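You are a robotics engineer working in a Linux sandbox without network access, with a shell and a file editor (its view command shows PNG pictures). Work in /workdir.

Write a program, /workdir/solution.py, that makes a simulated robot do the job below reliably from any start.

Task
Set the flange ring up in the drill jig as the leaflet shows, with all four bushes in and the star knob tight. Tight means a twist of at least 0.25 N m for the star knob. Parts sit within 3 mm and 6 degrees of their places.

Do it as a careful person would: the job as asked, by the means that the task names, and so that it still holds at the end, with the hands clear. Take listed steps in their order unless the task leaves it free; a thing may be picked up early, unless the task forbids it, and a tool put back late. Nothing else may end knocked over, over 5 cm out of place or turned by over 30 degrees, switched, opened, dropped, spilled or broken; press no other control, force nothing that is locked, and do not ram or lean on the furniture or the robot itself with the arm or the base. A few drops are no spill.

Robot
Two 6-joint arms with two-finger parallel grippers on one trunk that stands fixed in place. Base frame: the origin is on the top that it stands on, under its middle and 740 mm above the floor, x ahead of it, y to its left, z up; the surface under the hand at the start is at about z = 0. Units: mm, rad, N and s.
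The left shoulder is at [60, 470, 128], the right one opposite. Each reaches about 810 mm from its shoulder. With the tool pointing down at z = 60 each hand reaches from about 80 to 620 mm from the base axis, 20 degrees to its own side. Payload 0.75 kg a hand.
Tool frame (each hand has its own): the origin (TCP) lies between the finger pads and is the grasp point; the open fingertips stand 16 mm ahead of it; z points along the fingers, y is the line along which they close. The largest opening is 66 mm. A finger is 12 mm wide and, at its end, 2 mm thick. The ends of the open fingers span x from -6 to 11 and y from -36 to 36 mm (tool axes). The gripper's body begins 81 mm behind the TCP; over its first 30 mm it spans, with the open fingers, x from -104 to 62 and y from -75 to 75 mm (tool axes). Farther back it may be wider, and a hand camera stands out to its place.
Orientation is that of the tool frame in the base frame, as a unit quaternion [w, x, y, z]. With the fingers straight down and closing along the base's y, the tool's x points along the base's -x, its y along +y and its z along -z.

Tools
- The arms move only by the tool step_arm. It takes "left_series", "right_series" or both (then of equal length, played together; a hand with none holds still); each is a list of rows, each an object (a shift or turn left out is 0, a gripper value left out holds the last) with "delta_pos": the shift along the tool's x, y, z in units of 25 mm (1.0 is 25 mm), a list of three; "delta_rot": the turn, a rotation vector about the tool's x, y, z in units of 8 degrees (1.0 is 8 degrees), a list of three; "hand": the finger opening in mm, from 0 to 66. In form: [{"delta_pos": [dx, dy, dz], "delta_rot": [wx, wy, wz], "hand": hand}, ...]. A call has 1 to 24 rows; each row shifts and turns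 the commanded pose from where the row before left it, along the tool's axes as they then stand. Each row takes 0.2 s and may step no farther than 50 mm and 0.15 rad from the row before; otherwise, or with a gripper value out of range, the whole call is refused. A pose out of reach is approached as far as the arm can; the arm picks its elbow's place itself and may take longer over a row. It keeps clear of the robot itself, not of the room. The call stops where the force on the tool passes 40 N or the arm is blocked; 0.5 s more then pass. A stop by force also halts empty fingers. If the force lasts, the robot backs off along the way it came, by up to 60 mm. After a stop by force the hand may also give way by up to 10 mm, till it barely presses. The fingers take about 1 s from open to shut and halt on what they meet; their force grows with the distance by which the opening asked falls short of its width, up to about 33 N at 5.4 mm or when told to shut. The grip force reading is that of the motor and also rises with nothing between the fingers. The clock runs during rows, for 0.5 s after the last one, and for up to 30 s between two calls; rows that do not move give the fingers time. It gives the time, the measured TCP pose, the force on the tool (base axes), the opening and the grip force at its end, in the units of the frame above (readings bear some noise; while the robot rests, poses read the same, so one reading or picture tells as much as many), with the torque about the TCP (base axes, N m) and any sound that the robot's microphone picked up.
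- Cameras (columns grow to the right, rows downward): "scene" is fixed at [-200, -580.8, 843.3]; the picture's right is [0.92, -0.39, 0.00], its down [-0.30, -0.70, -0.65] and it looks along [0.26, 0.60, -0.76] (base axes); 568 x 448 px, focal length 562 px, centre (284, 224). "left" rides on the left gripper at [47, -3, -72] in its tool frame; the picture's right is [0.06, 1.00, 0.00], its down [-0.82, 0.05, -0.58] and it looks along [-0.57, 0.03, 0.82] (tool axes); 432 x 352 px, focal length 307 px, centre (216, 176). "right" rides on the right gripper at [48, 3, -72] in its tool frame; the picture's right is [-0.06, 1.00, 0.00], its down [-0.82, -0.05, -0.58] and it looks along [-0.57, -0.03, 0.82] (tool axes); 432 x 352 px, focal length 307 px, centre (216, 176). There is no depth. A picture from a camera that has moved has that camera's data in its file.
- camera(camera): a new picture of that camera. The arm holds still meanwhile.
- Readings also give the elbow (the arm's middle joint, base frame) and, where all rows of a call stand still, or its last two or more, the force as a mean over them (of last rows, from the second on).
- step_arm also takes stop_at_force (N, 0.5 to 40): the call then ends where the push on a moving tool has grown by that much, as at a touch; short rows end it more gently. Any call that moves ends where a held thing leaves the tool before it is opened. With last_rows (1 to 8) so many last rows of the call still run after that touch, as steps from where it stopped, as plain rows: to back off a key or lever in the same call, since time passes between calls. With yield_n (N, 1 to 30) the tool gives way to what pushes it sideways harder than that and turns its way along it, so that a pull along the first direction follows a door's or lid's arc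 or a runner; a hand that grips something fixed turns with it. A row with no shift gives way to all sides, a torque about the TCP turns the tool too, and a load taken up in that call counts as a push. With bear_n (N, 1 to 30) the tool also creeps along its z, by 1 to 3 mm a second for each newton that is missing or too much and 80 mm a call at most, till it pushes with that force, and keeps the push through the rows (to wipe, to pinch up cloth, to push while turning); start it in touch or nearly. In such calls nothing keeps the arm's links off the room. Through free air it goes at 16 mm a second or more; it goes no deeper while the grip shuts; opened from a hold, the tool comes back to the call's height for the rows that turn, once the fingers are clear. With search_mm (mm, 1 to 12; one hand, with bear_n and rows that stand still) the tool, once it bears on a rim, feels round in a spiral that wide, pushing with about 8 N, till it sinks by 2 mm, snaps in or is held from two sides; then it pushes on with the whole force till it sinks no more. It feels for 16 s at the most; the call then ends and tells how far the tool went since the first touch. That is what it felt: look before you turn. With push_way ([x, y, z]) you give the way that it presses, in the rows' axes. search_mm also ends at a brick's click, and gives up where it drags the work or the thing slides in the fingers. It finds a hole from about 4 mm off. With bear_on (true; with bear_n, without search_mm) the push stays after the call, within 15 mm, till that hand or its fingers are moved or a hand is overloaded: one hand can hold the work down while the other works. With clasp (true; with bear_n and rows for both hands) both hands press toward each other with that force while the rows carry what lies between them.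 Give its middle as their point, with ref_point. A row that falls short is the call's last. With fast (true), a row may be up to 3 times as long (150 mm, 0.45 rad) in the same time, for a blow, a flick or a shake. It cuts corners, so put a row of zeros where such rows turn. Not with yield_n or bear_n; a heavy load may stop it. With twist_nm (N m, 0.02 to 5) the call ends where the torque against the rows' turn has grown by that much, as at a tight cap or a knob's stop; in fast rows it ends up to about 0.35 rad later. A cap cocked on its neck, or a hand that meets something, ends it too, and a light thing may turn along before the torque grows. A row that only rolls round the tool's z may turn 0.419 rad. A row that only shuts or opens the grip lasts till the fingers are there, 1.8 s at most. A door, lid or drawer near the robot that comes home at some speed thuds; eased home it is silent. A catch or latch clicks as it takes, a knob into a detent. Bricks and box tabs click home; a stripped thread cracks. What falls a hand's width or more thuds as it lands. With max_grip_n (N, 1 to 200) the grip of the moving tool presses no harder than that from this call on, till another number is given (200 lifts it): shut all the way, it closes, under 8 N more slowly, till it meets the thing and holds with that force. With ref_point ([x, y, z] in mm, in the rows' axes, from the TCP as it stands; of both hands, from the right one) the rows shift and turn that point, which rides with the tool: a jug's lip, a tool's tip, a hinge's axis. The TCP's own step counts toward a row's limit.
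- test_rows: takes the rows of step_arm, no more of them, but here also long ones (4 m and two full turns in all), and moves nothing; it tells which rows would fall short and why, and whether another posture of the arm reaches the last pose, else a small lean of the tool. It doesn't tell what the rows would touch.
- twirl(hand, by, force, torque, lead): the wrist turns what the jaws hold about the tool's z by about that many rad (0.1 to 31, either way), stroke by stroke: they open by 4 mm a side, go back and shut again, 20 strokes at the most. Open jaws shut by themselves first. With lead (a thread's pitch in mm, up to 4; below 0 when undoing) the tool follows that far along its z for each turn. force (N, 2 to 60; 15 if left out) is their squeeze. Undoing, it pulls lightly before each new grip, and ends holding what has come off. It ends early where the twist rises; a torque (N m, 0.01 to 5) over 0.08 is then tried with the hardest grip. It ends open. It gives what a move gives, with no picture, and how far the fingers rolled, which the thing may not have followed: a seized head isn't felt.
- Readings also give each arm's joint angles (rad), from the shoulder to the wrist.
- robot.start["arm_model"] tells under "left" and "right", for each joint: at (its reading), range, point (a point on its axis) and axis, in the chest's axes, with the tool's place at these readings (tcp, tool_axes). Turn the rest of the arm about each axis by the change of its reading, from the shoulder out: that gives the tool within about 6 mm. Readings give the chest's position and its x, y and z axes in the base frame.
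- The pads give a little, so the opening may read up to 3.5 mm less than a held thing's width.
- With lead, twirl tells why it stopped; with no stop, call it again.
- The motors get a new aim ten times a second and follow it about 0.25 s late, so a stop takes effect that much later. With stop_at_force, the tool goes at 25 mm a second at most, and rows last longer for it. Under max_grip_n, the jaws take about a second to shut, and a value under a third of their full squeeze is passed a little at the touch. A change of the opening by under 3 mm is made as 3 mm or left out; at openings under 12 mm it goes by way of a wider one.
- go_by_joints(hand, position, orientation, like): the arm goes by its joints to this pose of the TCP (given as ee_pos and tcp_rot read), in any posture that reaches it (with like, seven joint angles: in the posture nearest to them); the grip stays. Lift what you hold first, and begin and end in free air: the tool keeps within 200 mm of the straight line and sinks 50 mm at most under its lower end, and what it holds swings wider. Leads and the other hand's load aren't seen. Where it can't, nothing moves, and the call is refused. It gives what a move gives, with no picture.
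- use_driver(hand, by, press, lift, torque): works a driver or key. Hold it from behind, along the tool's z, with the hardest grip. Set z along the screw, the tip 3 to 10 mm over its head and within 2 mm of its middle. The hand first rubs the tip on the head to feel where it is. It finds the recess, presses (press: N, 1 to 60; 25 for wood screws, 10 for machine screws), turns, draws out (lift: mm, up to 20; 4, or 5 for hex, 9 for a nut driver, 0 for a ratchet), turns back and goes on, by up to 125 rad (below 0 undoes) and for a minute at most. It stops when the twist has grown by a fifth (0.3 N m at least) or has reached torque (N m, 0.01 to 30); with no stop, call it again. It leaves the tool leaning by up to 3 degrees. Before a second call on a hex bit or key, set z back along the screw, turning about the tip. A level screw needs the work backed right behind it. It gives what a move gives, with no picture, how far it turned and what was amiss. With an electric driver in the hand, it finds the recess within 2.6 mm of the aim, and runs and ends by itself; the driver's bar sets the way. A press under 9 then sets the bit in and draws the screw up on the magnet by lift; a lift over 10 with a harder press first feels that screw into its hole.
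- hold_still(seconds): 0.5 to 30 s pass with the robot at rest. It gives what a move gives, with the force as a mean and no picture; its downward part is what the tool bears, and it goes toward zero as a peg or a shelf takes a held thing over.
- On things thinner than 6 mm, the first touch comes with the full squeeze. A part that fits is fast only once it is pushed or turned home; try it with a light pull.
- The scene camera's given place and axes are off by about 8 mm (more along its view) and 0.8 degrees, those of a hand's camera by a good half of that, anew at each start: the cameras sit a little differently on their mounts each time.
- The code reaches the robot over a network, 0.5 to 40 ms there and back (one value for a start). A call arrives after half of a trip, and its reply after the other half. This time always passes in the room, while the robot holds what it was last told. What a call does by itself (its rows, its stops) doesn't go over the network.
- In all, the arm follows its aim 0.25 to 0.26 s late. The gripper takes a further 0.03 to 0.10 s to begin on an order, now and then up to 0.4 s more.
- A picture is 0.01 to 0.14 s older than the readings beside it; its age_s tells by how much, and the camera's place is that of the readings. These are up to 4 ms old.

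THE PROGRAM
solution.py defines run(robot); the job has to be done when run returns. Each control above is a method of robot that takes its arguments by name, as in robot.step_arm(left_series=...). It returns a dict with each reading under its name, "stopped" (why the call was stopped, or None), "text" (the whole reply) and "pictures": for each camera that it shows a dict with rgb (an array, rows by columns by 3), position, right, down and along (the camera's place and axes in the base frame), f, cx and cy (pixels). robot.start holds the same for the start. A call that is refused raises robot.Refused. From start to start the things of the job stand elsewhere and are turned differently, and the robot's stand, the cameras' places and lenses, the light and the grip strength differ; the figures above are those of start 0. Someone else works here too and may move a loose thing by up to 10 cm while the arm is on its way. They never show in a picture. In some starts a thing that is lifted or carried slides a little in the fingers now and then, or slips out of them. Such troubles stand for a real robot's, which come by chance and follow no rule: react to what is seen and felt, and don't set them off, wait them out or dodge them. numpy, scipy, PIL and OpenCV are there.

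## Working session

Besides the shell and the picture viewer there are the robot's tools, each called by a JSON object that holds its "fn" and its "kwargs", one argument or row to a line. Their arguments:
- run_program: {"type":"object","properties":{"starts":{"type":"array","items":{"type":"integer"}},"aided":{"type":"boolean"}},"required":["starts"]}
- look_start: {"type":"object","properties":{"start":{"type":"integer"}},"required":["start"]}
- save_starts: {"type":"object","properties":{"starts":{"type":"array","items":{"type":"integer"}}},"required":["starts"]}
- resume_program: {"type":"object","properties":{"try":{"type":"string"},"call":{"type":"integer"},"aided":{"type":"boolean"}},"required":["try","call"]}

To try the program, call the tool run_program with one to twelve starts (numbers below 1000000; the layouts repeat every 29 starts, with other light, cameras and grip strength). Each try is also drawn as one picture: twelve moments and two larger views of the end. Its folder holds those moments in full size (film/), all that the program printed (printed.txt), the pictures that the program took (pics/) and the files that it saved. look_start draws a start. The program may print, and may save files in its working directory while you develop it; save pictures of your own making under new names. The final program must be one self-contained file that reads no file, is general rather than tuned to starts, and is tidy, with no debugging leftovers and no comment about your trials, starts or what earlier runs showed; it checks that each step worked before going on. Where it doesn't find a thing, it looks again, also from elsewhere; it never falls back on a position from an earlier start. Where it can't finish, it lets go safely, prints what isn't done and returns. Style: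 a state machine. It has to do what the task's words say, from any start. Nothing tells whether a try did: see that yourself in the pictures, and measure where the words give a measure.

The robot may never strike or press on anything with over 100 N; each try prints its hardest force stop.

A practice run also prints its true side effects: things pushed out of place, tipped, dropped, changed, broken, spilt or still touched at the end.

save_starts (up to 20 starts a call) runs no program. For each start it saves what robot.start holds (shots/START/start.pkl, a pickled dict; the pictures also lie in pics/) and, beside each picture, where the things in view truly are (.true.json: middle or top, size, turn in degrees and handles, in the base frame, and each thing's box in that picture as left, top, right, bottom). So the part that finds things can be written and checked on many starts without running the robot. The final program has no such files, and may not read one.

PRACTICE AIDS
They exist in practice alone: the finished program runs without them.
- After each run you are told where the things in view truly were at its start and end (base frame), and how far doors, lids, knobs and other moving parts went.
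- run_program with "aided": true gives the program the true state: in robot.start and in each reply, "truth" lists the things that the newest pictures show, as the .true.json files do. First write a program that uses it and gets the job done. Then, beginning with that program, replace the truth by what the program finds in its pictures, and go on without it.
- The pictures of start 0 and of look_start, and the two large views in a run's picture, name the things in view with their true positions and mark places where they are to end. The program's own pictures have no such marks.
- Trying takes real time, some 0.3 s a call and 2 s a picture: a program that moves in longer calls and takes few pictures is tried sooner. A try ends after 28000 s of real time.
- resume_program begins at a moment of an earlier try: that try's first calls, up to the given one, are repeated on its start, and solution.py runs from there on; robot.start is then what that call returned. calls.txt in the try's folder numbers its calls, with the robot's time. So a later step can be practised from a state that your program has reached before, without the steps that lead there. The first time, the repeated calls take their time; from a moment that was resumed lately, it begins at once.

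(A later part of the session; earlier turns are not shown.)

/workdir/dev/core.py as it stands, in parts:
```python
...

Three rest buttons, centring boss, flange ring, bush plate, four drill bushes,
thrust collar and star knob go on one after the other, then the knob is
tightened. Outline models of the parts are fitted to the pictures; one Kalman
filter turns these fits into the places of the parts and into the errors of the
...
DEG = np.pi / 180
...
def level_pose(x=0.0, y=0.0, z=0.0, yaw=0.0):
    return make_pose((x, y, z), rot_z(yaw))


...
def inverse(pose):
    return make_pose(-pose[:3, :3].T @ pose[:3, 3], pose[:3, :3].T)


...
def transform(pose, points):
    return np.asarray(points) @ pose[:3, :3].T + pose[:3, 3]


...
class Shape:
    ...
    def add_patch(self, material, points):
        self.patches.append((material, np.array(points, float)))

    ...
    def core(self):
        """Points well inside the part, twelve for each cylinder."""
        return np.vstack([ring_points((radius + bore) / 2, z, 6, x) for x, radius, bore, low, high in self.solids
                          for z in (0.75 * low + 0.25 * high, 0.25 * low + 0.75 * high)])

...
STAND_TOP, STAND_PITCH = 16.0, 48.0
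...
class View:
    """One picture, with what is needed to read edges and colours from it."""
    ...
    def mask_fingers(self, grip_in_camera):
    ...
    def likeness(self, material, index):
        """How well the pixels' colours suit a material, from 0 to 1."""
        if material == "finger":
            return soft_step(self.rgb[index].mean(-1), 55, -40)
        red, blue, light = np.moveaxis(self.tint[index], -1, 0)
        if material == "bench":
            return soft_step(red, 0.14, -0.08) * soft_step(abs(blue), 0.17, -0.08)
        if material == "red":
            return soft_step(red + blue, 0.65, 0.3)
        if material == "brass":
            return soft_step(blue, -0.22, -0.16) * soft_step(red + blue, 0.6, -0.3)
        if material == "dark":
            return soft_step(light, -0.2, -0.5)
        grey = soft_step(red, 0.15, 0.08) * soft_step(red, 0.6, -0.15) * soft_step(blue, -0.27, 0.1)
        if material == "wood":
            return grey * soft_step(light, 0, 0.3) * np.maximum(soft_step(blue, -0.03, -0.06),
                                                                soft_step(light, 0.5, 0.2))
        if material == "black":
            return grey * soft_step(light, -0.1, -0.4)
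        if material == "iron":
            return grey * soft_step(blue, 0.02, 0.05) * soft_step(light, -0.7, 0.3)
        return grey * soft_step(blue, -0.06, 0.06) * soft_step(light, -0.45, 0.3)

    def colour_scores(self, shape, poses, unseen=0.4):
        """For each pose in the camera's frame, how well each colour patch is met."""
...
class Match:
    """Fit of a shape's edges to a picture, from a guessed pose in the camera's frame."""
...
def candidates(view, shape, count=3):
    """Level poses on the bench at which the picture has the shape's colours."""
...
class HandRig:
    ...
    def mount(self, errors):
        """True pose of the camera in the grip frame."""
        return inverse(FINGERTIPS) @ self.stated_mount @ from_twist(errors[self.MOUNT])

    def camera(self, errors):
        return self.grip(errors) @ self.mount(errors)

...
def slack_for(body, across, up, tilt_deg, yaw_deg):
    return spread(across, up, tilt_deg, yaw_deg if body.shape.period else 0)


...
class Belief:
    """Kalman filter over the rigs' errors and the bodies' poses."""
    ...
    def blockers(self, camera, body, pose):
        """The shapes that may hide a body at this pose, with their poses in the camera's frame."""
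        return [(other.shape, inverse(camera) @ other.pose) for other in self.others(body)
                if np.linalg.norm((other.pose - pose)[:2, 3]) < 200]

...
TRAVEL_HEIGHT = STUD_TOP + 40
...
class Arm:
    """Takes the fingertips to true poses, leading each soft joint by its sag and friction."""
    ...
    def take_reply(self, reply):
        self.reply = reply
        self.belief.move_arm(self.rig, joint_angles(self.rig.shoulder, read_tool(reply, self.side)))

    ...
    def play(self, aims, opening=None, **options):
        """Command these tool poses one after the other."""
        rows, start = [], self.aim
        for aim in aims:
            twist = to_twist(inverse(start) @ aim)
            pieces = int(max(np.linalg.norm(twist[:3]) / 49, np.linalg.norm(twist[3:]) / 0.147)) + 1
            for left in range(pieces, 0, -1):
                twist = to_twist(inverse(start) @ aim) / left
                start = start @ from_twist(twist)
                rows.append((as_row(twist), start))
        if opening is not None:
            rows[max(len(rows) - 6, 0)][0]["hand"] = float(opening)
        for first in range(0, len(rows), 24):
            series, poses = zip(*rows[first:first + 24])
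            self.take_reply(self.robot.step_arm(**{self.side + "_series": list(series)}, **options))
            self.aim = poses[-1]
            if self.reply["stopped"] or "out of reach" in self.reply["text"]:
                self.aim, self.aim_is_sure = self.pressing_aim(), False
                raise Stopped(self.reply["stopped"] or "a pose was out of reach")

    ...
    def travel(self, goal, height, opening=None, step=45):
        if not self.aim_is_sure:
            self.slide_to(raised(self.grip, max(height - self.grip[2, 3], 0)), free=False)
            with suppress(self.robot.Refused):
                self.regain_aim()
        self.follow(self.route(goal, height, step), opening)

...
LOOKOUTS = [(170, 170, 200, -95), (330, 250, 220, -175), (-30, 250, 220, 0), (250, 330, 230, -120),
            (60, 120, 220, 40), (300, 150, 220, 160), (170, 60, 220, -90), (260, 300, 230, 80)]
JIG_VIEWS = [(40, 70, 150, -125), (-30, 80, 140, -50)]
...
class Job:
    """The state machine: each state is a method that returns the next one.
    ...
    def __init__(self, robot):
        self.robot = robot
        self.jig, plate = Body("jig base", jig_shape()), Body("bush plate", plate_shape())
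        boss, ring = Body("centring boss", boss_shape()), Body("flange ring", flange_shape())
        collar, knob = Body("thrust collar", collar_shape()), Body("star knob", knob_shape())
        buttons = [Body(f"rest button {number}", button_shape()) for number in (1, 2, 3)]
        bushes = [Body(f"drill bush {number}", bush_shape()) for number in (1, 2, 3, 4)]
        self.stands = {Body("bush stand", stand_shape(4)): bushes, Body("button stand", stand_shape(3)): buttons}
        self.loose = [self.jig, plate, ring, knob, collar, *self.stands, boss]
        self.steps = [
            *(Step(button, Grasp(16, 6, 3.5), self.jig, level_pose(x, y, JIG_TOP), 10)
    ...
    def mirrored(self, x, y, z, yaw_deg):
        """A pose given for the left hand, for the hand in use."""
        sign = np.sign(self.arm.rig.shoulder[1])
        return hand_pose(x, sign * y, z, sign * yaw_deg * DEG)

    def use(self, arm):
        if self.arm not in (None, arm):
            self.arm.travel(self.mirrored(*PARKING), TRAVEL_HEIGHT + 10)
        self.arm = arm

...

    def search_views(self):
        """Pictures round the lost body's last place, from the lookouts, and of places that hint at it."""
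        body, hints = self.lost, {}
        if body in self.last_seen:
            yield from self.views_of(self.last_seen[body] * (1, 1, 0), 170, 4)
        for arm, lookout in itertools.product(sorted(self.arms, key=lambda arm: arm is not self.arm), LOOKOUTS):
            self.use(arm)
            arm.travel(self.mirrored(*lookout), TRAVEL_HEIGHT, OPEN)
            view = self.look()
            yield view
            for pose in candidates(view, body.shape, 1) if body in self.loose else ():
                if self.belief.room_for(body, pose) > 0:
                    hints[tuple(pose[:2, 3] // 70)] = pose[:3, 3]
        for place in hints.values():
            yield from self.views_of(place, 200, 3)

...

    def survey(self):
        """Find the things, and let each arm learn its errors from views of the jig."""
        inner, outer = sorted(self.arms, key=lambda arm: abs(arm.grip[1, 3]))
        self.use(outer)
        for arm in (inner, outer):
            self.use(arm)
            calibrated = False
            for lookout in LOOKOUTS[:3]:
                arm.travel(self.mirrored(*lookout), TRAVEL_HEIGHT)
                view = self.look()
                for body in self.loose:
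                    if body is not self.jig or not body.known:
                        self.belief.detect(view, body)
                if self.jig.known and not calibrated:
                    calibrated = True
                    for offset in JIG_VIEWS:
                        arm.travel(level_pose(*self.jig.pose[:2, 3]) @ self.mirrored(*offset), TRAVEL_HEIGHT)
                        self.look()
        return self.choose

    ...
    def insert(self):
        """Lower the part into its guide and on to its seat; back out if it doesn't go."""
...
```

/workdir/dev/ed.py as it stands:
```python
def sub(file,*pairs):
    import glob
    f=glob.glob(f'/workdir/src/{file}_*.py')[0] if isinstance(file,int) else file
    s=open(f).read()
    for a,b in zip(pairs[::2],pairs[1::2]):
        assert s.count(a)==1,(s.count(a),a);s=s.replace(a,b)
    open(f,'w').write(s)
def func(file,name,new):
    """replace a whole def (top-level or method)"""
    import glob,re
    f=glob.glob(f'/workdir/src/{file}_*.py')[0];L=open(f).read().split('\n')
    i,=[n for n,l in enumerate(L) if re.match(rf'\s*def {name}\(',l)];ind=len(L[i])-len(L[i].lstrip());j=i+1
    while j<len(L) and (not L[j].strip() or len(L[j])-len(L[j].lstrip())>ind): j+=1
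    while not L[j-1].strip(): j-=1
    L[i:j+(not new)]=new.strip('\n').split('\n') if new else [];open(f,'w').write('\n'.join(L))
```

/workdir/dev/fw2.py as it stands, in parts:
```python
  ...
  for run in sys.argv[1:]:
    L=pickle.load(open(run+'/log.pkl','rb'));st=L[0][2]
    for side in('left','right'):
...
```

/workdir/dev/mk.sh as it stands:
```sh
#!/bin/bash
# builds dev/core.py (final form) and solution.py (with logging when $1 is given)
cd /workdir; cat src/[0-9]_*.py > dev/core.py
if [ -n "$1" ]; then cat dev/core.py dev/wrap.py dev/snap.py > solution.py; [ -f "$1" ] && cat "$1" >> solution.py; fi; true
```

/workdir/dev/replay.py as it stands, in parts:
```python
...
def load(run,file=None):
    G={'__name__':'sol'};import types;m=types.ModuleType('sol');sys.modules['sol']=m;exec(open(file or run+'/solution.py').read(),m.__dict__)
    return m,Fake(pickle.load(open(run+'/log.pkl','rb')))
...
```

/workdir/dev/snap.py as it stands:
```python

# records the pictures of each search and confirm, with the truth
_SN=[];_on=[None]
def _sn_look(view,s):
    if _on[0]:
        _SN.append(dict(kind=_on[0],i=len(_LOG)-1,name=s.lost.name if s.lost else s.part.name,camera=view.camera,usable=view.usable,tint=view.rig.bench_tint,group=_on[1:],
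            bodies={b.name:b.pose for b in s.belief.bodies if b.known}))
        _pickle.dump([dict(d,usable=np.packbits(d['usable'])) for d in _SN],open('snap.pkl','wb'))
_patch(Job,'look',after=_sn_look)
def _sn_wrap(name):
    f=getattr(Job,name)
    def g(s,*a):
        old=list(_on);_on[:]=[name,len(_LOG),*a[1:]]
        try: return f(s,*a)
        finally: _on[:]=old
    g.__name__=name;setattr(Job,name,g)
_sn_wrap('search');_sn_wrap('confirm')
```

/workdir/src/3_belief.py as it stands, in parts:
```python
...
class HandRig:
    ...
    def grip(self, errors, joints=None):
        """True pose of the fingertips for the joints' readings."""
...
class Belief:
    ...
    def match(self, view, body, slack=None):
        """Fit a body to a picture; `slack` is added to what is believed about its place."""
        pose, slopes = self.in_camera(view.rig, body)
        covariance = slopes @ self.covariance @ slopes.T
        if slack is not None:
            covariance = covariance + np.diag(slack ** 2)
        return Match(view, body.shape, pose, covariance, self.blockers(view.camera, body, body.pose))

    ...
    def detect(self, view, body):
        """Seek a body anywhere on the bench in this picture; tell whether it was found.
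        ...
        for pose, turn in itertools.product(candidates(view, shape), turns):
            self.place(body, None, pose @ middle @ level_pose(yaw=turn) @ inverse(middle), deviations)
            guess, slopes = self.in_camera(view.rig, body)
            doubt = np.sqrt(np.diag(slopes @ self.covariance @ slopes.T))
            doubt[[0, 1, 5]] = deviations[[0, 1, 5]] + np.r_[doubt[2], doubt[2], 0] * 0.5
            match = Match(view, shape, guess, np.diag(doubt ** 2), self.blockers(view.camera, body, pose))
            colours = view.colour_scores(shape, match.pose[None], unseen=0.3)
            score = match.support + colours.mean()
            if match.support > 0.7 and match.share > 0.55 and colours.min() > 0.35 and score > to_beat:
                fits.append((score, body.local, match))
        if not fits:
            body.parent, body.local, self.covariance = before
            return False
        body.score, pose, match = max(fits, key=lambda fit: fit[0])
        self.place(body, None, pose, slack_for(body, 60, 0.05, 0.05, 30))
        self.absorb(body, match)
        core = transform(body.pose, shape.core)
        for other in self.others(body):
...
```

```bash
cd /workdir && export OMP_NUM_THREADS=1; cat > dev/x9.py <<'E'
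# survey replay with enlarged arm errors: x9.py K runs...
import sys,pickle,types,time,os;sys.path.insert(0,'dev')
from core import *
np.set_printoptions(precision=1,suppress=True,linewidth=200)
def survey(L,init=None):
    cams=[i for i,e in enumerate(L) if e[0]=='camera']
    job=Job(types.SimpleNamespace(start=L[0][2]))
    if init is not None:
        for a,e in zip(job.arms,init): a.rig.errors[6:12]=e
    def look(s):
        i=cams.pop(0);r=next(L[j][2] for j in range(i,0,-1) if L[j][0]=='step_arm');s.take_reply(r)
        v=View(L[i][2]['pictures'][s.side],s.rig,s.gap);v.mask_fingers(inverse(s.rig.mount(s.rig.errors)));return v
    Arm.look=look;Arm.travel=lambda *a:0
    try: job.survey()
    except (KeyError,IndexError): return job,'other order (jig known %s)'%job.jig.known
    T={}
    for e in L[:40]:
        for t in (e[2].get('truth') or []) if not isinstance(e[2],str) else []: T.setdefault(t['name'],t)
    E=[(np.linalg.norm(transform(b.pose,({'jig base':13,'bush plate':16}.get(b.name,0),0,0))[:2]-T[b.name]['centre'][:2]) if b.known else 999,b.name) for b in job.loose if b.name in T]
    return job,' '.join('%.0f:%s'%(e,n[:9]) for e,n in E if e>15) or 'ok'
K=float(sys.argv[1])
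for run in sys.argv[2:]:
    L=pickle.load(open(run+'/log.pkl','rb'))
    j,r=survey(L);e=[a.rig.errors[6:12].copy() for a in j.arms]
    j2,r2=survey(L,[-(K-1)*x for x in e]);d=[abs(a.rig.errors[6:12]-x).max()/DEG for a,x in zip(j2.arms,e)]
    print(run[5:].replace('start',''),*[(x/DEG).round(0).astype(int) for x in e],r,'|',r2,np.array(d),flush=True)
E
ls -d runs/03[1567]_* | xargs -P2 -n6 timeout 560 python3 dev/x9.py 2 | sed 's/  */ /g'
```

```text
031_3033 [ 0 0 0 -2 -1 -1] [ 0 0 0 1 -1 -1] ok | ok [0.1 0.1]
031_26 [ 0 0 0 0 0 -4] [ 0 0 0 1 0 -1] ok | ok [0.2 0.2]
031_3037 [-1 1 0 1 1 -2] [ 1 0 0 -4 1 0] ok | ok [0.1 0.1]
031_27 [ 0 0 0 -1 -1 -1] [-1 0 0 0 2 -1] ok | ok [0.4 0.2]
031_3039 [1 0 0 1 3 0] [ 2 0 0 -2 -2 -1] ok | ok [0.2 0.1]
031_28 [ 1 0 0 -3 0 -2] [ 1 0 0 -3 0 1] ok | ok [0.1 0.1]
031_3041 [-1 0 0 2 -3 -2] [-1 0 0 1 0 -4] ok | ok [0.1 0.3]
031_30 [ 1 0 0 -2 3 3] [ 2 0 0 -4 0 -1] ok | ok [0.1 0. ]
031_3043 [ 0 0 0 -1 -1 0] [-1 0 0 0 2 -1] ok | ok [0.2 0.2]
031_3019 [ 0 0 0 0 -1 1] [ 1 0 0 -3 -1 1] ok | ok [0.1 0.1]
031_3061 [ 1 -1 0 -4 0 1] [ 0 0 0 -2 2 -1] 999:button st | 999:button st [0.2 0.1]
031_3029 [ 1 0 0 -2 1 -2] [ 1 0 0 -2 1 -1] ok | ok [0.1 0.2]
035_40001 [ 0 0 0 -1 -1 -2] [ 0 0 0 -1 1 2] ok | ok [0.1 0.2]
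036_1095 [-1 1 0 4 1 -1] [ 0 0 0 -2 2 -2] ok | ok [0.1 0.1]
035_40002 [ 0 0 0 -2 0 3] [ 0 0 0 -1 2 0] ok | ok [0.2 0.2]
036_1097 [-1 0 0 -1 -3 1] [-1 0 0 1 0 -3] 999:bush stan | 999:bush stan [0.2 0.1]
035_40003 [ 1 0 0 -2 2 -4] [ 0 0 0 3 0 -2] 999:bush stan | 999:bush stan [0.3 0.1]
036_3019 [ 0 0 0 0 -1 1] [ 1 0 0 -3 -1 1] ok | ok [0.1 0.1]
035_40004 [ 1 0 0 -2 1 -2] [ 1 0 0 -2 1 0] ok | ok [0.1 0.2]
036_3029 [ 1 0 0 -2 1 -3] [ 1 0 0 -2 1 -1] ok | ok [0.1 0.2]
035_50013 [ 1 0 0 -1 -1 -1] [ 0 -1 0 1 -2 -1] ok | ok [0.6 0.2]
036_3045 [ 1 -1 0 -2 2 0] [ 1 0 0 0 -1 -2] ok | ok [0.2 0.2]
035_50014 [ 1 0 0 -2 -1 1] [ 0 0 0 -2 0 -1] 999:button st 999:centring | 999:button st 999:centring [0.1 0.1]
036_3047 [-1 0 -1 3 -1 -2] [-1 0 0 0 1 3] ok | ok [0.4 0.4]
037_40009 [ 1 0 0 -2 -1 1] [ 0 0 0 -1 0 -2] ok | ok [0.1 0.1]
036_3049 [ 0 0 0 -3 -3 0] [ 0 0 0 -4 1 -3] ok | ok [0.5 0.4]
036_3051 [ 0 0 0 1 2 -2] [ 1 0 0 -3 1 -5] ok | ok [0.4 0.3]
037_40010 [-1 1 0 2 0 -2] [ 1 0 0 -1 -1 2] 999:bush stan | 999:bush stan [0.3 0.3]
037_40011 [-1 0 0 7 0 -1] [-1 0 0 3 -1 2] ok | ok [0.2 0.1]
037_40005 [ 1 0 0 -3 1 0] [ 0 0 0 1 -1 1] ok | ok [0.1 0.2]
037_40012 [-1 1 0 2 1 -2] [ 1 0 0 -3 1 -1] 999:bush stan | 999:bush stan [0.1 0.2]
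037_40006 [ 0 -1 0 2 1 -2] [ 0 0 -1 -1 0 -1] ok | ok [0.1 0.3]
037_50013 [ 1 0 0 -1 -1 -1] [ 0 -1 0 1 -2 -1] ok | ok [0.4 0.2]
037_40007 [ 1 0 0 -4 0 1] [ 0 0 0 -2 2 -2] 999:button st | 999:button st [0.2 0.1]
037_50022 [ 0 -1 0 0 0 -4] [ 0 0 0 0 0 -2] ok | ok [0.3 0.2]
037_40008 [ 0 0 0 -1 -1 -1] [ 0 0 0 1 -1 -1] ok | ok [0.1 1.2]
```

```bash
cd /workdir && export OMP_NUM_THREADS=1; cat > dev/x10.py <<'E'
# why a loose body is (not) detected: for each survey view the fit at its true pose. x10.py runs...
import sys,pickle,types,time,os;sys.path.insert(0,'dev')
from core import *
np.set_printoptions(precision=2,suppress=True,linewidth=200)
for run in sys.argv[1:]:
    L=pickle.load(open(run+'/log.pkl','rb'));cams=[i for i,e in enumerate(L) if e[0]=='camera'];job=Job(types.SimpleNamespace(start=L[0][2]));V=[]
    def look(s):
        i=cams.pop(0);r=next(L[j][2] for j in range(i,0,-1) if L[j][0]=='step_arm');s.take_reply(r)
        v=View(L[i][2]['pictures'][s.side],s.rig,s.gap);v.mask_fingers(inverse(s.rig.mount(s.rig.errors)));V.append((i,v,s.rig.joints));return v
    Arm.look=look;Arm.travel=lambda *a:0
    try: job.survey()
    except (KeyError,IndexError): continue
    out=[]
    for b in job.loose:
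        for n,(i,v,jn) in enumerate(V):
            t=[t for t in L[i][2]['truth'] if t['name']==b.name]
            if not t: continue
            t=t[0];v.rig.joints=jn;v.camera=v.rig.camera(v.rig.errors);yaw=t['yaw']*DEG if 'yaw' in t else t['turn']*DEG
            pose=level_pose(*t['centre'][:2],0,yaw)@level_pose(-{'jig base':13,'bush plate':16}.get(b.name,0))
            if b.known and np.linalg.norm((b.pose-pose)[:2,3])<15: pose=b.pose
            m=Match(v,b.shape,inverse(v.camera)@pose,np.diag(slack_for(b,5,2,.5,3)**2),job.belief.blockers(v.camera,b,pose))
            c=v.colour_scores(b.shape,m.pose[None],unseen=.3)[0];cand=min([np.linalg.norm((p-pose)[:2,3]) for p in candidates(v,b.shape)],default=999)
            out.append((b.name,b.known,n,i,m.share,m.support,m.quality,c,cand))
    pickle.dump(out,open(f'tmp/x10_{run[5:]}.pkl','wb'))
E
python3 - <<'E'
import pickle
L=pickle.load(open('/workdir/runs/037_start40007/log.pkl','rb'));print(L[0][2]['truth'][0])
E
ls -d runs/03[1567]_* | xargs -P2 -n6 timeout 560 python3 dev/x10.py; cat > dev/x11.py <<'E'
import pickle,glob,numpy as np,collections
np.set_printoptions(precision=2,suppress=True,linewidth=200)
C=collections.defaultdict(list)
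for f in sorted(glob.glob('/workdir/tmp/x10_*.pkl')):
    O=pickle.load(open(f,'rb'))
    for o in O:
        if not o[1] and o[4]>.4: print(f[17:-4],o[0],o[2:4],np.array(o[4:7]),o[7],round(o[8]))
    for nm in {o[0] for o in O}:
        g=[o for o in O if o[0]==nm and o[4]>.7]
        if g: C[nm].append((max(o[7].min() for o in g),max(o[5] for o in g),f[17:-4].replace('start','')))
for nm,v in C.items(): print(nm,len(v),'worst best colour',[(round(a,2),c) for a,b,c in sorted(v)[:3]],'support',round(min(b for a,b,c in v),2))
E
python3 dev/x11.py | sed 's/np.float[0-9]*//g'
```

```text
{'name': 'jig base', 'centre': [155.0, -53.0, 47.0], 'size': [154.0, 124.0, 93.0], 'yaw': -90.0, 'tilt': 0, 'foot_top_z': [0.0, 93.0]}
031_start3061 button stand (0, 8) [1.   0.99 0.89] [1.   1.   1.   0.5  1.   0.33] 2
031_start3061 button stand (1, 10) [1.   0.97 0.88] [0.95 1.   1.   0.5  1.   0.5 ] 2
031_start3061 button stand (5, 24) [0.75 1.   0.93] [1.   0.88 0.3  0.3  1.   0.89] 6
031_start3061 button stand (8, 32) [0.77 1.   0.93] [1.   0.67 1.   1.   0.3  0.3 ] 11
031_start3061 button stand (9, 36) [0.58 1.   0.93] [0.77 0.77 1.   1.   0.3  0.3 ] 2
035_start40003 bush stand (0, 8) [0.67 0.97 0.87] [0.79 0.74 0.3  0.3  0.65 0.33] 8
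035_start40003 bush stand (2, 13) [1.   0.95 0.84] [0.94 0.5  1.   0.67 0.66 0.5 ] 14
035_start40003 bush stand (5, 24) [0.57 0.96 0.89] [0.77 0.91 0.56 0.53 0.3  0.3 ] 2
035_start40003 bush stand (8, 32) [0.9  1.   0.88] [1.   1.   0.65 0.3  1.   1.  ] 13
035_start40003 bush stand (9, 36) [0.69 0.95 0.8 ] [0.84 0.45 0.3  0.3  1.   1.  ] 13
035_start50014 button stand (0, 8) [1.   0.98 0.8 ] [0.87 1.   1.   0.5  0.33 0.45] 139
035_start50014 button stand (1, 10) [1.   0.97 0.81] [0.87 1.   0.5  0.5  0.31 0.59] 8
035_start50014 button stand (5, 24) [0.57 1.   0.84] [0.9  0.77 0.3  0.3  0.4  0.68] 8
035_start50014 button stand (8, 32) [1.   1.   0.83] [0.98 0.5  0.97 0.99 0.23 0.62] 11
035_start50014 button stand (9, 36) [0.77 1.   0.87] [0.77 0.88 0.77 0.77 0.2  0.48] 19
035_start50014 centring boss (0, 8) [0.57 0.92 0.72] [0.68 0.62] 151
035_start50014 centring boss (1, 10) [0.5  0.9  0.66] [0.65 0.65] 19
035_start50014 centring boss (2, 13) [1.   0.93 0.66] [1.   0.92] 9
035_start50014 centring boss (6, 26) [0.46 0.93 0.6 ] [0.65 0.65] 11
035_start50014 centring boss (7, 29) [0.55 0.92 0.67] [0.68 0.65] 81
036_start1097 bush stand (0, 8) [0.49 1.   0.93] [0.77 0.74 0.65 0.88 0.3  0.3 ] 13
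036_start1097 bush stand (3, 16) [0.78 1.   0.88] [0.92 0.82 0.65 0.32 1.   1.  ] 8
036_start1097 bush stand (4, 20) [0.8  0.97 0.82] [1.   0.45 0.3  0.3  0.97 1.  ] 10
036_start1097 bush stand (5, 24) [1.   0.99 0.92] [0.78 1.   1.   0.5  1.   0.33] 13
036_start1097 bush stand (7, 29) [1.   1.   0.92] [0.76 1.   1.   0.5  0.69 0.17] 6
037_start40007 button stand (0, 8) [1.   0.96 0.86] [1.   1.   1.   0.5  1.   0.17] 6
037_start40007 button stand (1, 10) [1.   0.98 0.87] [0.96 0.99 1.   0.5  1.   0.5 ] 2
037_start40007 button stand (5, 24) [0.79 1.   0.95] [1.   0.88 0.3  0.3  1.   0.92] 6
037_start40007 button stand (8, 32) [0.83 1.   0.93] [1.   0.64 1.   1.   0.52 0.3 ] 6
037_start40007 button stand (9, 36) [0.42 1.   0.89] [0.53 0.65 1.   1.   0.3  0.3 ] 2
037_start40010 bush stand (0, 8) [1.   0.98 0.89] [1.   0.78 1.   0.67 1.   0.06] 10
037_start40010 bush stand (2, 13) [1.   0.94 0.83] [0.93 0.43 1.   0.67 1.   0.07] 10
037_start40010 bush stand (5, 24) [0.84 1.   0.9 ] [0.92 0.82 1.   0.5  1.   0.3 ] 13
037_start40010 bush stand (8, 32) [0.68 0.99 0.85] [1.   0.74 0.3  0.3  1.   1.  ] 2
037_start40010 bush stand (9, 36) [0.57 0.98 0.83] [0.77 0.36 0.3  0.3  1.   1.  ] 6
037_start40012 bush stand (0, 8) [0.85 0.99 0.91] [1.   0.91 0.65 0.3  0.55 0.5 ] 14
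037_start40012 bush stand (2, 13) [1.   0.94 0.82] [0.97 0.5  1.   1.   0.5  0.67] 4
037_start40012 bush stand (5, 24) [0.52 1.   0.93] [0.84 0.82 0.3  0.3  0.3  0.3 ] 64
037_start40012 bush stand (8, 32) [0.87 1.   0.91] [1.  1.  0.3 0.3 1.  1. ] 4
037_start40012 bush stand (9, 36) [0.92 0.97 0.84] [1.   0.43 0.15 0.32 1.   1.  ] 9
bush plate 36 worst best colour [((0.83), '031_3033'), ((0.85), '031_3061'), ((0.88), '037_40008')] support 0.9
flange ring 36 worst best colour [((0.77), '035_40002'), ((0.83), '037_40005'), ((0.85), '037_50022')] support 0.99
centring boss 36 worst best colour [((0.83), '037_40009'), ((0.83), '037_50013'), ((0.83), '031_3041')] support 0.76
thrust collar 36 worst best colour [((1.0), '031_28'), ((1.0), '031_27'), ((1.0), '037_50022')] support 0.93
jig base 36 worst best colour [((0.86), '037_40010'), ((0.88), '031_27'), ((0.88), '031_28')] support 1.0
bush stand 36 worst best colour [((0.3), '037_40010'), ((0.33), '036_1097'), ((0.42), '035_40002')] support 1.0
star knob 36 worst best colour [((0.72), '031_30'), ((0.8), '031_3029'), ((0.8), '036_3029')] support 0.93
button stand 36 worst best colour [((0.33), '035_50014'), ((0.5), '031_3033'), ((0.5), '031_3039')] support 1.0
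```

```bash
cd /workdir && export OMP_NUM_THREADS=1; grep -n "def stand_shape" -A22 src/1_geometry.py; grep -n "def boss_shape" -A18 src/1_geometry.py; python3 dev/pics.py 4 0.75 031_start3061 8 035_start40003 13 035_start50014 8 13 036_start1097 24 037_start40007 10 037_start40010 8 037_start40012 13
```

```text
239:def stand_shape(count):
240-    end = stand_slots(count)[-1] + 22
241-    shape = Shape(end, STAND_TOP, np.pi)
242-    shape.add_slab(-end, end, 22, 5.1, STAND_TOP - 0.2)
243-    for x in stand_slots(count):
244-        shape.add_post(22, 0, STAND_TOP - 0.5, x, wall=False)
245-        shape.holes.append(level_pose(x, 0, STAND_TOP))
246-    shape.add_patch("wood", [(x, y, STAND_TOP) for x in stand_slots(count - 1) for y in (-14, 0, 14)])
247-    shape.add_patch("bench", [(x, y, 4) for x in stand_slots(count) for y in (-36, 36)])
248-    for side in (-1, 1):
249-        shape.add_patch("wood", [(side * (end - 7), y, STAND_TOP) for y in (-14, 14)])
250-        shape.add_patch("bench", [(side * (end + 10), y, z) for y in (-12, 0, 12) for z in (0, STAND_TOP)])
251-    return shape
252-
253-
254-def button_shape():
255-    shape = Shape(8, 12, tilts_deg=PEG_TILTS)
256-    shape.add_post(8, 0, 11.5)
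257-    shape.add_rim(7.9, 11.55)
258-    shape.add_rim(7.8, 0.3, sure=False)
259-    shape.add_post(4, -10, 0)
260-    shape.add_rim(3.5, -9.7, sure=False)
261-    shape.add_patch("black", ring_points(4.5, 12))
280:def boss_shape():
281-    shape = Shape(28.5, 50, tilts_deg=(0, 20, 90, 124))
282-    shape.add_post(28.5, 0, 22.5)
283-    shape.add_post(26.7, 22.5, 26, wall=False)
284-    shape.add_post(11.9, 26, 48.5, bore=6.5)
285-    shape.add_rim(28.5, 22.3, sure=False)
286-    shape.add_rim(26.7, 26)
287-    shape.add_rim(10.5, 50)
288-    shape.add_rim(6.9, 50)
289-    shape.add_patch("steel", np.r_[ring_points(21, 26), ring_points(9, 50, 4)])
290-    shape.add_patch("bench", ring_points(46, 10, 12))
291-    return shape
292-
293-
294-def flange_shape():
295-    shape = Shape(51, 16, tilts_deg=(0, 20))
296-    shape.add_post(51, 0, 15.7, bore=29.3)
297-    shape.add_rim(50.6, 16)
298-    shape.add_rim(29.7, 16)
```

View /workdir/tmp/a.png

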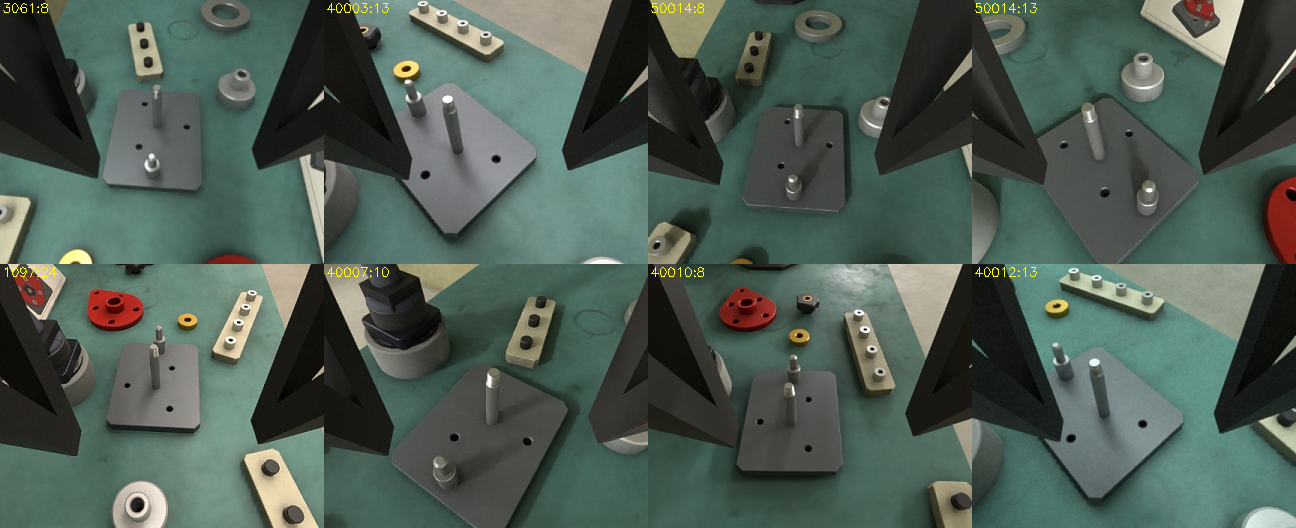

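```bash
cd /workdir && export OMP_NUM_THREADS=1; python3 - <<'E'
import sys;sys.path.insert(0,'dev')
from ed import *
sub(3,'''            if match.support > 0.7 and match.share > 0.55 and colours.min() > 0.35 and score > to_beat:
''','''            set_off = match.support > 0.7 and match.share > 0.55 and colours.min() > 0.35
            whole = match.support * match.share > 0.92 and match.all_round > 0.6 and colours[0] > 0.6
            if (set_off or whole) and score > to_beat:
''')
func(5,'survey','''
    def survey(self):
        """Find the things, and let each arm learn its errors from views of the jig."""
        inner, outer = sorted(self.arms, key=lambda arm: abs(arm.grip[1, 3]))
        self.use(outer)
        for arm in (inner, outer):
            self.use(arm)
            for pose in self.survey_poses():
                arm.travel(pose, TRAVEL_HEIGHT)
                view = self.look()
                for body in self.loose:
                    if body is not self.jig or not body.known:
                        self.belief.detect(view, body)
        return self.choose
''')
sub(5,'''    def search_views(self):
''','''    def survey_poses(self):
        """The first lookouts, and poses close to the jig as soon as it is found."""
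        close = iter(JIG_VIEWS)
        for lookout in LOOKOUTS[:3]:
            yield self.mirrored(*lookout)
            for offset in close if self.jig.known else ():
                yield level_pose(*self.jig.pose[:2, 3]) @ self.mirrored(*offset)

    def search_views(self):
''')
E
dev/mk.sh log; python3 - <<'E' > tmp/l.txt
import glob,re,os
D={}
for p in sorted(glob.glob('runs/0[123]*/log.pkl')):
    m=re.match(r'runs/(\d+)_start(\d+)/',p)
    if m and int(m[1])>=14: D[m[2]]=os.path.dirname(p)
print('\n'.join(D.values()))
E
wc -l tmp/l.txt; cat tmp/l.txt | xargs -P2 -n8 timeout 560 python3 dev/x8.py > tmp/x8.txt; wc -l tmp/x8.txt; awk 'NF>2 || /skip/' tmp/x8.txt | cut -c1-220
```

```text
88 tmp/l.txt
80 tmp/x8.txt
018_5 999 bush stand 0.00
018_2009 999 bush stand 0.00
026_11  1.83 centring boss [245. 203.]1.62->[252. 244.]1.77
026_21  1.77 button stand 1.38 ousted by bush stand 1.77
026_8 999 bush stand 0.00
026_9 999 bush stand 0.00
036_3019  1.91 bush stand 1.49 ousted by button stand 1.75
028_2017  1.77 centring boss rejected 1.47
036_3049  1.90 bush stand rejected 1.52 bush stand rejected 1.54
035_40001  1.88 centring boss [154. 240.]1.64->[150. 274.]1.80
035_50014 999 button stand 0.00 star knob [65. 75.]1.28->[ 129. -284.]1.99
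036_1097 999 bush stand 0.00
037_40010 999 bush stand 1.42 bush stand rejected 1.42Traceback (most recent call last):
  File "/workdir/dev/x8.py", line 16, in <module>
    job=Job(types.SimpleNamespace(start=L[0][2]))
  File "/workdir/dev/core.py", line 1441, in __init__
    rigs = [HandRig(side, robot.start) for side in ("left", "right")]
            ~~~~~~~^^^^^^^^^^^^^^^^^^^
  File "/workdir/dev/core.py", line 752, in __init__
    self.stated_mount = inverse(tool) @ stated_camera_pose(start["pictures"][side])
                                                           ~~~~~~~~~~~~~~~~~^^^^^^
KeyError: 'left'
```

```bash
cd /workdir && export OMP_NUM_THREADS=1; sed -i "s/    cams=\[i for i,e in enumerate(L) if e\[0\]=='camera'\]/    if L[0][2]['time_s']>0: continue\n&/" dev/x8.py; rm tmp/x10_*; R="runs/018_start5 runs/018_start2009 runs/026_start8 runs/026_start9 runs/035_start50014 runs/036_start1097 runs/037_start40010"; python3 dev/x10.py $R; python3 dev/x11.py | grep -v worst; sed -e 's/^from core import \*/import re\nsrc=open("dev\/core.py").read().replace("            if (set_off or whole)","            if body.name.endswith(\\"stand\\") and not before[1] is not None and match.share>.8: print(\\"   \\",body.name,pose[:2,3].round(),round(yaw_of(pose)\/DEG),(view.camera@match.pose)[:2,3].round(),np.round([match.share,match.support,match.all_round],2),colours.round(2),set_off,whole)\\n            if (set_off or whole)");exec(src)/' dev/x8.py > dev/x8v.py; python3 dev/x8v.py runs/035_start50014 runs/036_start1097 runs/037_start40010 | sed 's/  */ /g' | cut -c1-150
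```

```text
018_start2009 bush stand (0, 8) [0.55 0.98 0.89] [0.73 0.65 0.65 0.55 0.65 0.43] 8
018_start2009 bush stand (2, 13) [1.   1.   0.91] [0.93 1.   1.   0.5  1.   0.17] 5
018_start2009 bush stand (5, 24) [0.82 1.   0.94] [0.84 0.82 0.73 0.67 1.   0.3 ] 5
018_start2009 bush stand (8, 32) [0.8  1.   0.93] [1.   0.82 0.65 0.3  1.   1.  ] 3
018_start2009 bush stand (9, 36) [0.7  0.98 0.84] [0.77 0.45 0.3  0.3  1.   1.  ] 8
018_start5 bush stand (0, 8) [1.   1.   0.92] [0.69 1.   1.   0.5  0.99 0.33] 12
018_start5 bush stand (1, 10) [0.77 1.   0.95] [0.71 1.   1.   0.5  0.3  0.3 ] 12
018_start5 bush stand (5, 24) [0.49 1.   0.91] [0.6  0.65 1.   1.   0.3  0.3 ] 6
018_start5 bush stand (8, 32) [1.   0.92 0.74] [0.11 0.5  0.58 1.   0.08 1.  ] 109
018_start5 bush stand (9, 36) [0.85 1.   0.89] [1.   1.   0.3  0.25 1.   1.  ] 12
026_start8 bush stand (0, 8) [1.   0.98 0.9 ] [0.96 0.65 1.   0.58 1.   0.33] 13
026_start8 bush stand (2, 13) [1.   1.   0.91] [0.97 1.   1.   0.57 1.   0.17] 11
026_start8 bush stand (5, 24) [0.88 1.   0.94] [0.92 0.82 0.84 0.67 1.   0.3 ] 5
026_start8 bush stand (8, 32) [0.77 1.   0.92] [0.92 0.91 0.3  0.3  1.   1.  ] 3
026_start8 bush stand (9, 36) [0.58 0.97 0.85] [0.77 0.4  0.3  0.3  1.   1.  ] 11
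026_start9 bush stand (0, 8) [0.69 0.97 0.91] [0.82 0.74 0.65 0.3  1.   0.5 ] 6
026_start9 bush stand (2, 13) [1.   1.   0.91] [0.84 0.89 1.   0.71 0.9  0.33] 6
026_start9 bush stand (5, 24) [0.82 1.   0.94] [0.84 0.82 1.   0.5  1.   0.3 ] 6
026_start9 bush stand (8, 32) [0.6  1.   0.92] [0.92 0.65 0.3  0.3  1.   1.  ] 9
026_start9 bush stand (9, 36) [0.58 0.99 0.86] [0.77 0.36 0.3  0.3  1.   1.  ] 6
035_start50014 button stand (0, 8) [1.   0.96 0.8 ] [0.87 1.   1.   0.5  0.33 0.45] 139
035_start50014 button stand (1, 10) [1.   0.97 0.81] [0.87 1.   0.5  0.5  0.31 0.59] 8
035_start50014 button stand (5, 24) [0.57 1.   0.84] [0.9  0.77 0.3  0.3  0.4  0.68] 8
035_start50014 button stand (8, 32) [1.   1.   0.83] [0.98 0.5  0.97 0.99 0.23 0.62] 11
035_start50014 button stand (9, 36) [0.77 1.   0.87] [0.77 0.88 0.77 0.77 0.2  0.48] 19
036_start1097 bush stand (0, 8) [0.49 1.   0.93] [0.77 0.74 0.65 0.88 0.3  0.3 ] 13
036_start1097 bush stand (3, 16) [0.78 1.   0.89] [0.92 0.82 0.65 0.32 1.   1.  ] 8
036_start1097 bush stand (4, 20) [0.8  0.97 0.82] [1.   0.45 0.3  0.3  0.97 1.  ] 10
036_start1097 bush stand (5, 24) [1.   0.99 0.92] [0.78 1.   1.   0.5  1.   0.33] 2
036_start1097 bush stand (7, 29) [1.   1.   0.92] [0.76 1.   1.   0.5  0.69 0.17] 6
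037_start40010 bush stand (0, 8) [1.   0.98 0.89] [1.   0.78 1.   0.67 1.   0.06] 10
037_start40010 bush stand (2, 13) [1.   0.94 0.83] [0.93 0.43 1.   0.67 1.   0.07] 10
037_start40010 bush stand (5, 24) [0.84 1.   0.9 ] [0.92 0.82 1.   0.5  1.   0.3 ] 13
037_start40010 bush stand (8, 32) [0.68 0.99 0.85] [1.   0.74 0.3  0.3  1.   1.  ] 2
037_start40010 bush stand (9, 36) [0.57 0.98 0.83] [0.77 0.36 0.3  0.3  1.   1.  ] 6
 button stand [390. 96.] 81 [406. 95.] [0.87 0.53 0.12] [[0.99 0.5 0.5 0.17 0.5 0.88]] False False
 bush stand [ 6. -256.] 72 [ 4. -250.] [0.88 0.98 0.17] [[0.94 0.5 0.79 0.67 1. 1. ]] True False
 bush stand [ -18. -248.] 81 [ -21. -247.] [0.88 0.66 0.04] [[0.39 0.45 0.88 1. 0. 1. ]] False False
 bush stand [ 6. -288.] 63 [ -4. -278.] [0.87 0.84 0.08] [[0.54 0.5 0.4 0.83 1. 0. ]] False False
 button stand [ -18. -272.] 90 [ -21. -273.] [0.83 0.67 0.09] [[0.54 0.42 0.85 1. 0.36 0.67]] False False
 button stand [ 14. -224.] 99 [ 11. -227.] [0.8 0.97 0.24] [[0.92 0.5 1. 0. 1. 1. ]] False False
 button stand [ 6. -280.] 54 [ -3. -274.] [0.92 0.89 0.26] [[0.91 0.88 1. 1. 1. 0. ]] False False
 button stand [ -18. -272.] 90 [ -3. -274.] [0.93 0.89 0.26] [[0.9 0.88 1. 1. 1. 0. ]] False False
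 button stand [ 430. -248.] 153 [ 428. -251.] [0.91 0.37 0.11] [[0.83 0.5 0.5 1. 0.85 0.83]] False False
 button stand [-106. -152.] 153 [-110. -154.] [0.81 0.32 0.04] [[1. 0.14 1. 0.52 0.65 0.2 ]] False False
 button stand [ 390. -104.] 63 [ 394. -104.] [0.91 0.44 0.04] [[0.79 0.5 0.5 0.67 1. 0.3 ]] False False
 button stand [ 382. -184.] 99 [ 393. -184.] [0.87 0.63 0.08] [[0.67 0.5 1. 0.38 0.5 0.17]] False False
 button stand [ 70. 152.] 108 [ 57. 152.] [0.92 1. 0.28] [[0.98 0.5 0.23 0.61 0.97 0.99]] False False
 button stand [ 46. 144.] 99 [ 56. 151.] [0.84 1. 0.3 ] [[0.98 0.5 0.23 0.62 0.99 0.99]] False False
 button stand [-58. 144.] 90 [-63. 142.] [1. 0.43 0.01] [[1. 0.5 1. 0.17 0.85 0.25]] False False
 button stand [390. 88.] 72 [395. 87.] [0.9 0.65 0.1 ] [[0.97 0.5 0.5 0.21 1. 0.97]] False False
 button stand [414. 104.] 54 [416. 101.] [0.86 0.6 0.05] [[1. 0.5 0.5 0.18 0. 0.97]] False False
035_50014 999 button stand 0.00 star knob [65. 75.]1.28->[ 129. -284.]1.99
 bush stand [ 318. -176.] 117 [ 307. -171.] [0.86 0.81 0.22] [[0.67 0.91 0. 1. 0.68 1. ]] False False
 bush stand [ 302. -136.] 99 [ 297. -137.] [0.88 0.68 0.15] [[0.9 0.82 1. 0.5 0. 1. ]] False False
 button stand [ 302. -168.] 108 [ 304. -162.] [0.95 1. 0.54] [[1. 0.88 1. 0.5 1. 0.5 ]] True False
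 button stand [ 286. -152.] 90 [ 292. -162.] [1. 0.53 0.21] [[0.83 0.55 0.5 0.83 1. 0.5 ]] False False
 bush stand [302. 176.] 63 [300. 173.] [0.87 0.84 0.09] [[0.58 0.62 1. 0.3 0. 0.83]] False False
 bush stand [286. 144.] 63 [287. 140.] [0.95 0.99 0.4 ] [[0.78 1. 1. 0.5 1. 0.33]] False False
 bush stand [302. 128.] 63 [296. 135.] [0.92 0.56 0.19] [[0.78 0.75 1. 0.5 0.42 0.75]] False False
 bush stand [278. 144.] 81 [288. 143.] [0.82 0.99 0.38] [[0.76 1. 1. 0.5 0.69 0.17]] False False
 bush stand [302. 144.] 81 [288. 143.] [0.81 1. 0.41] [[0.76 1. 1. 0.5 0.69 0.17]] False False
 bush stand [ 286. -152.] 108 [ 290. -145.] [0.83 0.83 0.22] [[0.7 0.89 1. 1. 0.15 0.65]] False False
 bush stand [ 310. -184.] 108 [ 303. -191.] [0.84 0.8 0.13] [[0.67 0.89 0.15 0.65 0.65 0.43]] False False
 bush stand [ 310. -152.] 72 [ 319. -149.] [0.82 0.45 0.05] [[0.34 0.61 0.6 1. 0. 1. ]] False False
036_1097 999 bush stand 0.00
 bush stand [246. 88.] 108 [261. 89.] [0.85 0.97 0.33] [[1. 0.78 1. 0.67 1. 0.07]] False False
 bush stand [270. 88.] 81 [261. 89.] [0.89 0.98 0.36] [[1. 0.78 1. 0.67 1. 0.08]] False False
 button stand [278. 64.] 81 [264. 66.] [0.89 0.96 0.34] [[1. 0.83 1. 0.67 1. 0. ]] False False
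 button stand [254. 64.] 108 [264. 65.] [0.9 0.95 0.33] [[1. 0.83 1. 0.67 1. 0. ]] False False
 bush stand [254. 80.] 108 [267. 87.] [0.82 0.95 0.23] [[0.93 0.42 1. 0.73 1. 0.07]] False False
 button stand [262. 64.] 108 [270. 64.] [0.88 0.93 0.24] [[0.96 0.5 1. 0.67 1. 0. ]] False False
 bush stand [ -90. -152.] 81 [ -81. -150.] [0.83 0.73 0.14] [[0.99 0.5 1. 1. 0.66 0.33]] False False
 bush stand [-106. -176.] 54 [-105. -189.] [0.81 0.51 0.06] [[1. 0.38 0. 1. 0.5 0.83]] False False
 button stand [ -74. -176.] 72 [ -80. -174.] [0.9 0.69 0.17] [[1. 0.5 1. 1. 0.5 0.17]] False False
 button stand [-130. -232.] 18 [-131. -237.] [0.9 0.58 0.16] [[0.5 0.5 0.5 0.89 1. 1. ]] False False
 bush stand [ 334. -184.] 90 [ 333. -184.] [0.82 0.74 0.13] [[0.73 0.5 1. 0.98 0.38 0.49]] True False
 bush stand [ 326. -232.] 99 [ 331. -232.] [0.82 0.83 0.13] [[0.67 0.52 0. 1. 1. 0.56]] False False
 bush stand [ 366. -448.] 90 [ 369. -445.] [0.82 0.64 0.02] [[0.88 0.5 1. 0.33 0.75 0.17]] False False
 bush stand [278. 96.] 108 [268. 87.] [0.83 1. 0.38] [[0.92 0.82 1. 0.5 1. 0.3 ]] False False
 bush stand [-130. 136.] 144 [-134. 127.] [0.85 0.39 0.04] [[0.67 0.25 0.5 0.51 0.24 1. ]] False False
 bush stand [366. 248.] 90 [369. 251.] [0.83 0.7 0.04] [[1. 0.5 0.9 0.17 1. 0.17]] False False
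 bush stand [366. 184.] 90 [368. 186.] [0.84 0.63 0.04] [[0.96 0.5 0.85 0.17 1. 0.17]] False False
037_40010 999 bush stand 1.42 bush stand rejected 1.42
```

```bash
cd /workdir && export OMP_NUM_THREADS=1; cat > dev/x12.py <<'E'
# caches the calibrated survey views with the truth: x12.py runs...
import sys,pickle,types;sys.path.insert(0,'dev')
from core import *
for run in sys.argv[1:]:
    L=pickle.load(open(run+'/log.pkl','rb'))
    if L[0][2]['time_s']>0 or 'truth' not in L[0][2]: continue
    cams=[i for i,e in enumerate(L) if e[0]=='camera'];job=Job(types.SimpleNamespace(start=L[0][2]));V=[]
    def look(s):
        i=cams.pop(0);r=next(L[j][2] for j in range(i,0,-1) if L[j][0]=='step_arm');s.take_reply(r)
        v=View(L[i][2]['pictures'][s.side],s.rig,s.gap);v.mask_fingers(inverse(s.rig.mount(s.rig.errors)));V.append((i,v,s.rig.joints));return v
    Arm.look=look;Arm.travel=lambda *a:0
    try: job.survey()
    except (KeyError,IndexError): continue
    pickle.dump(dict(start=L[0][2],errors=[a.rig.errors for a in job.arms],tints=[a.rig.bench_tint for a in job.arms],cov=job.belief.covariance,jig=job.jig.local,
        views=[(i,v.rig.name,jn,L[i][2]['pictures'][v.rig.name],L[i][2]['truth']) for i,v,jn in V]),open(f'tmp/sv/{run[5:]}.pkl','wb'))
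E
cat > dev/x13.py <<'E'
# detection from scratch in each cached view: x13.py corefile names part/parts
import sys,pickle,types,glob,collections
m=types.ModuleType('sol');sys.modules['sol']=m;exec(open(sys.argv[1]).read(),m.__dict__);from sol import *
Belief.fit_mount=lambda *a:True
N=collections.Counter();few=[];false=[]
for f in sorted(glob.glob('tmp/sv/*.pkl')):
    D=pickle.load(open(f,'rb'));job=Job(types.SimpleNamespace(start=D['start']));hits=collections.Counter();tag=f[7:-4].replace('start','')
    for i,side,jn,p,T in D['views']:
        k=side=='right';rig=job.arms[k].rig;rig.joints=jn;rig.errors=D['errors'][k].copy();rig.bench_tint=D['tints'][k]
        v=View(p,rig,66);v.mask_fingers(inverse(rig.mount(rig.errors)))
        for b in job.loose:
            if sys.argv[2] not in b.name: continue
            for o in job.loose: o.local=None
            job.jig.local=D['jig'];job.jig.score=2;job.belief.covariance=D['cov'].copy();rig.errors=D['errors'][k].copy();v.camera=rig.camera(rig.errors);hits[b.name]+=0
            if job.belief.detect(v,b):
                e=min([np.linalg.norm(b.pose[:2,3]-t['centre'][:2]) for t in T if t['name']==b.name],default=999)
                if e<15: hits[b.name]+=1;N['true']+=1
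                else: N['false']+=1;false.append((round(b.score,2),f'{tag}:{i} {b.name[:4]} e{e:.0f}'))
    for n,h in hits.items():
        N[min(h,3)]+=1
        if not h: few.append(tag+n[:4])
print(sys.argv[1],dict(N),few);print(' '.join(f'{s:.2f} {t};' for s,t in sorted(false)[::-1][:10]))
E
mkdir -p tmp/sv; (cat tmp/l.txt | xargs -P2 -n8 timeout 570 python3 dev/x12.py); ls tmp/sv | wc -l
```

```text
87
```

```bash
cd /workdir && export OMP_NUM_THREADS=1; python3 - <<'E'
import sys;sys.path.insert(0,'dev')
from ed import *
sub(3,'''            set_off = match.support > 0.7 and match.share > 0.55 and colours.min() > 0.35
            whole = match.support * match.share > 0.92 and match.all_round > 0.6 and colours[0] > 0.6
            if (set_off or whole) and score > to_beat:
''','''            if match.support > 0.7 and match.share > 0.55 and colours.min() > 0.35 and score > to_beat:
''')
import os;os.system('dev/mk.sh; cp dev/core.py tmp/vA.py; cp dev/core.py tmp/vB.py')
sub('/workdir/tmp/vB.py','''shape.add_patch("bench", [(side * (end + 10), y, z) for y in (-12, 0, 12) for z in (0, STAND_TOP)])''','''shape.add_patch("no wood", [(side * (end + 14), y, 10) for y in (-16, -11, 11, 16)])''',
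'''        if material == "red":
''','''        if material == "no wood":
            return 0.6 - 0.6 * self.likeness("wood", index) + 0.4 * self.likeness("bench", index)
        if material == "red":
''')
E
time (for v in A B; do timeout 560 python3 dev/x13.py tmp/v$v.py stand & done; wait)
```

```text
tmp/vA.py {'true': 459, 1: 27, 2: 49, 3: 92, 0: 6, 'false': 9} ['018_5bush', '026_8bush', '026_9bush', '035_50014butt', '036_1097bush', '037_40010bush']
1.59 028_2005:20 bush e410; 1.55 036_3049:24 bush e411; 1.51 036_3049:29 bush e393; 1.50 036_3019:32 bush e382; 1.49 036_3019:8 bush e379; 1.41 031_3039:32 butt e400; 1.40 037_40010:20 bush e278; 1.36 029_3073:29 butt e372; 1.26 031_3041:29 butt e464;
tmp/vB.py {'true': 549, 2: 28, 3: 130, 'false': 48, 1: 15, 0: 1} ['035_50014butt']
1.67 029_3031:26 butt e412; 1.63 037_40005:13 butt e463; 1.63 026_14:13 butt e463; 1.63 017_1051:13 butt e346; 1.62 037_40008:13 butt e350; 1.62 028_2005:13 butt e396; 1.62 018_6:13 butt e403; 1.61 031_3033:29 butt e350; 1.61 026_21:13 butt e387; 1.61 018_4:13 butt e394;
real	4m37.557s
user	8m42.873s
sys	0m11.684s
```

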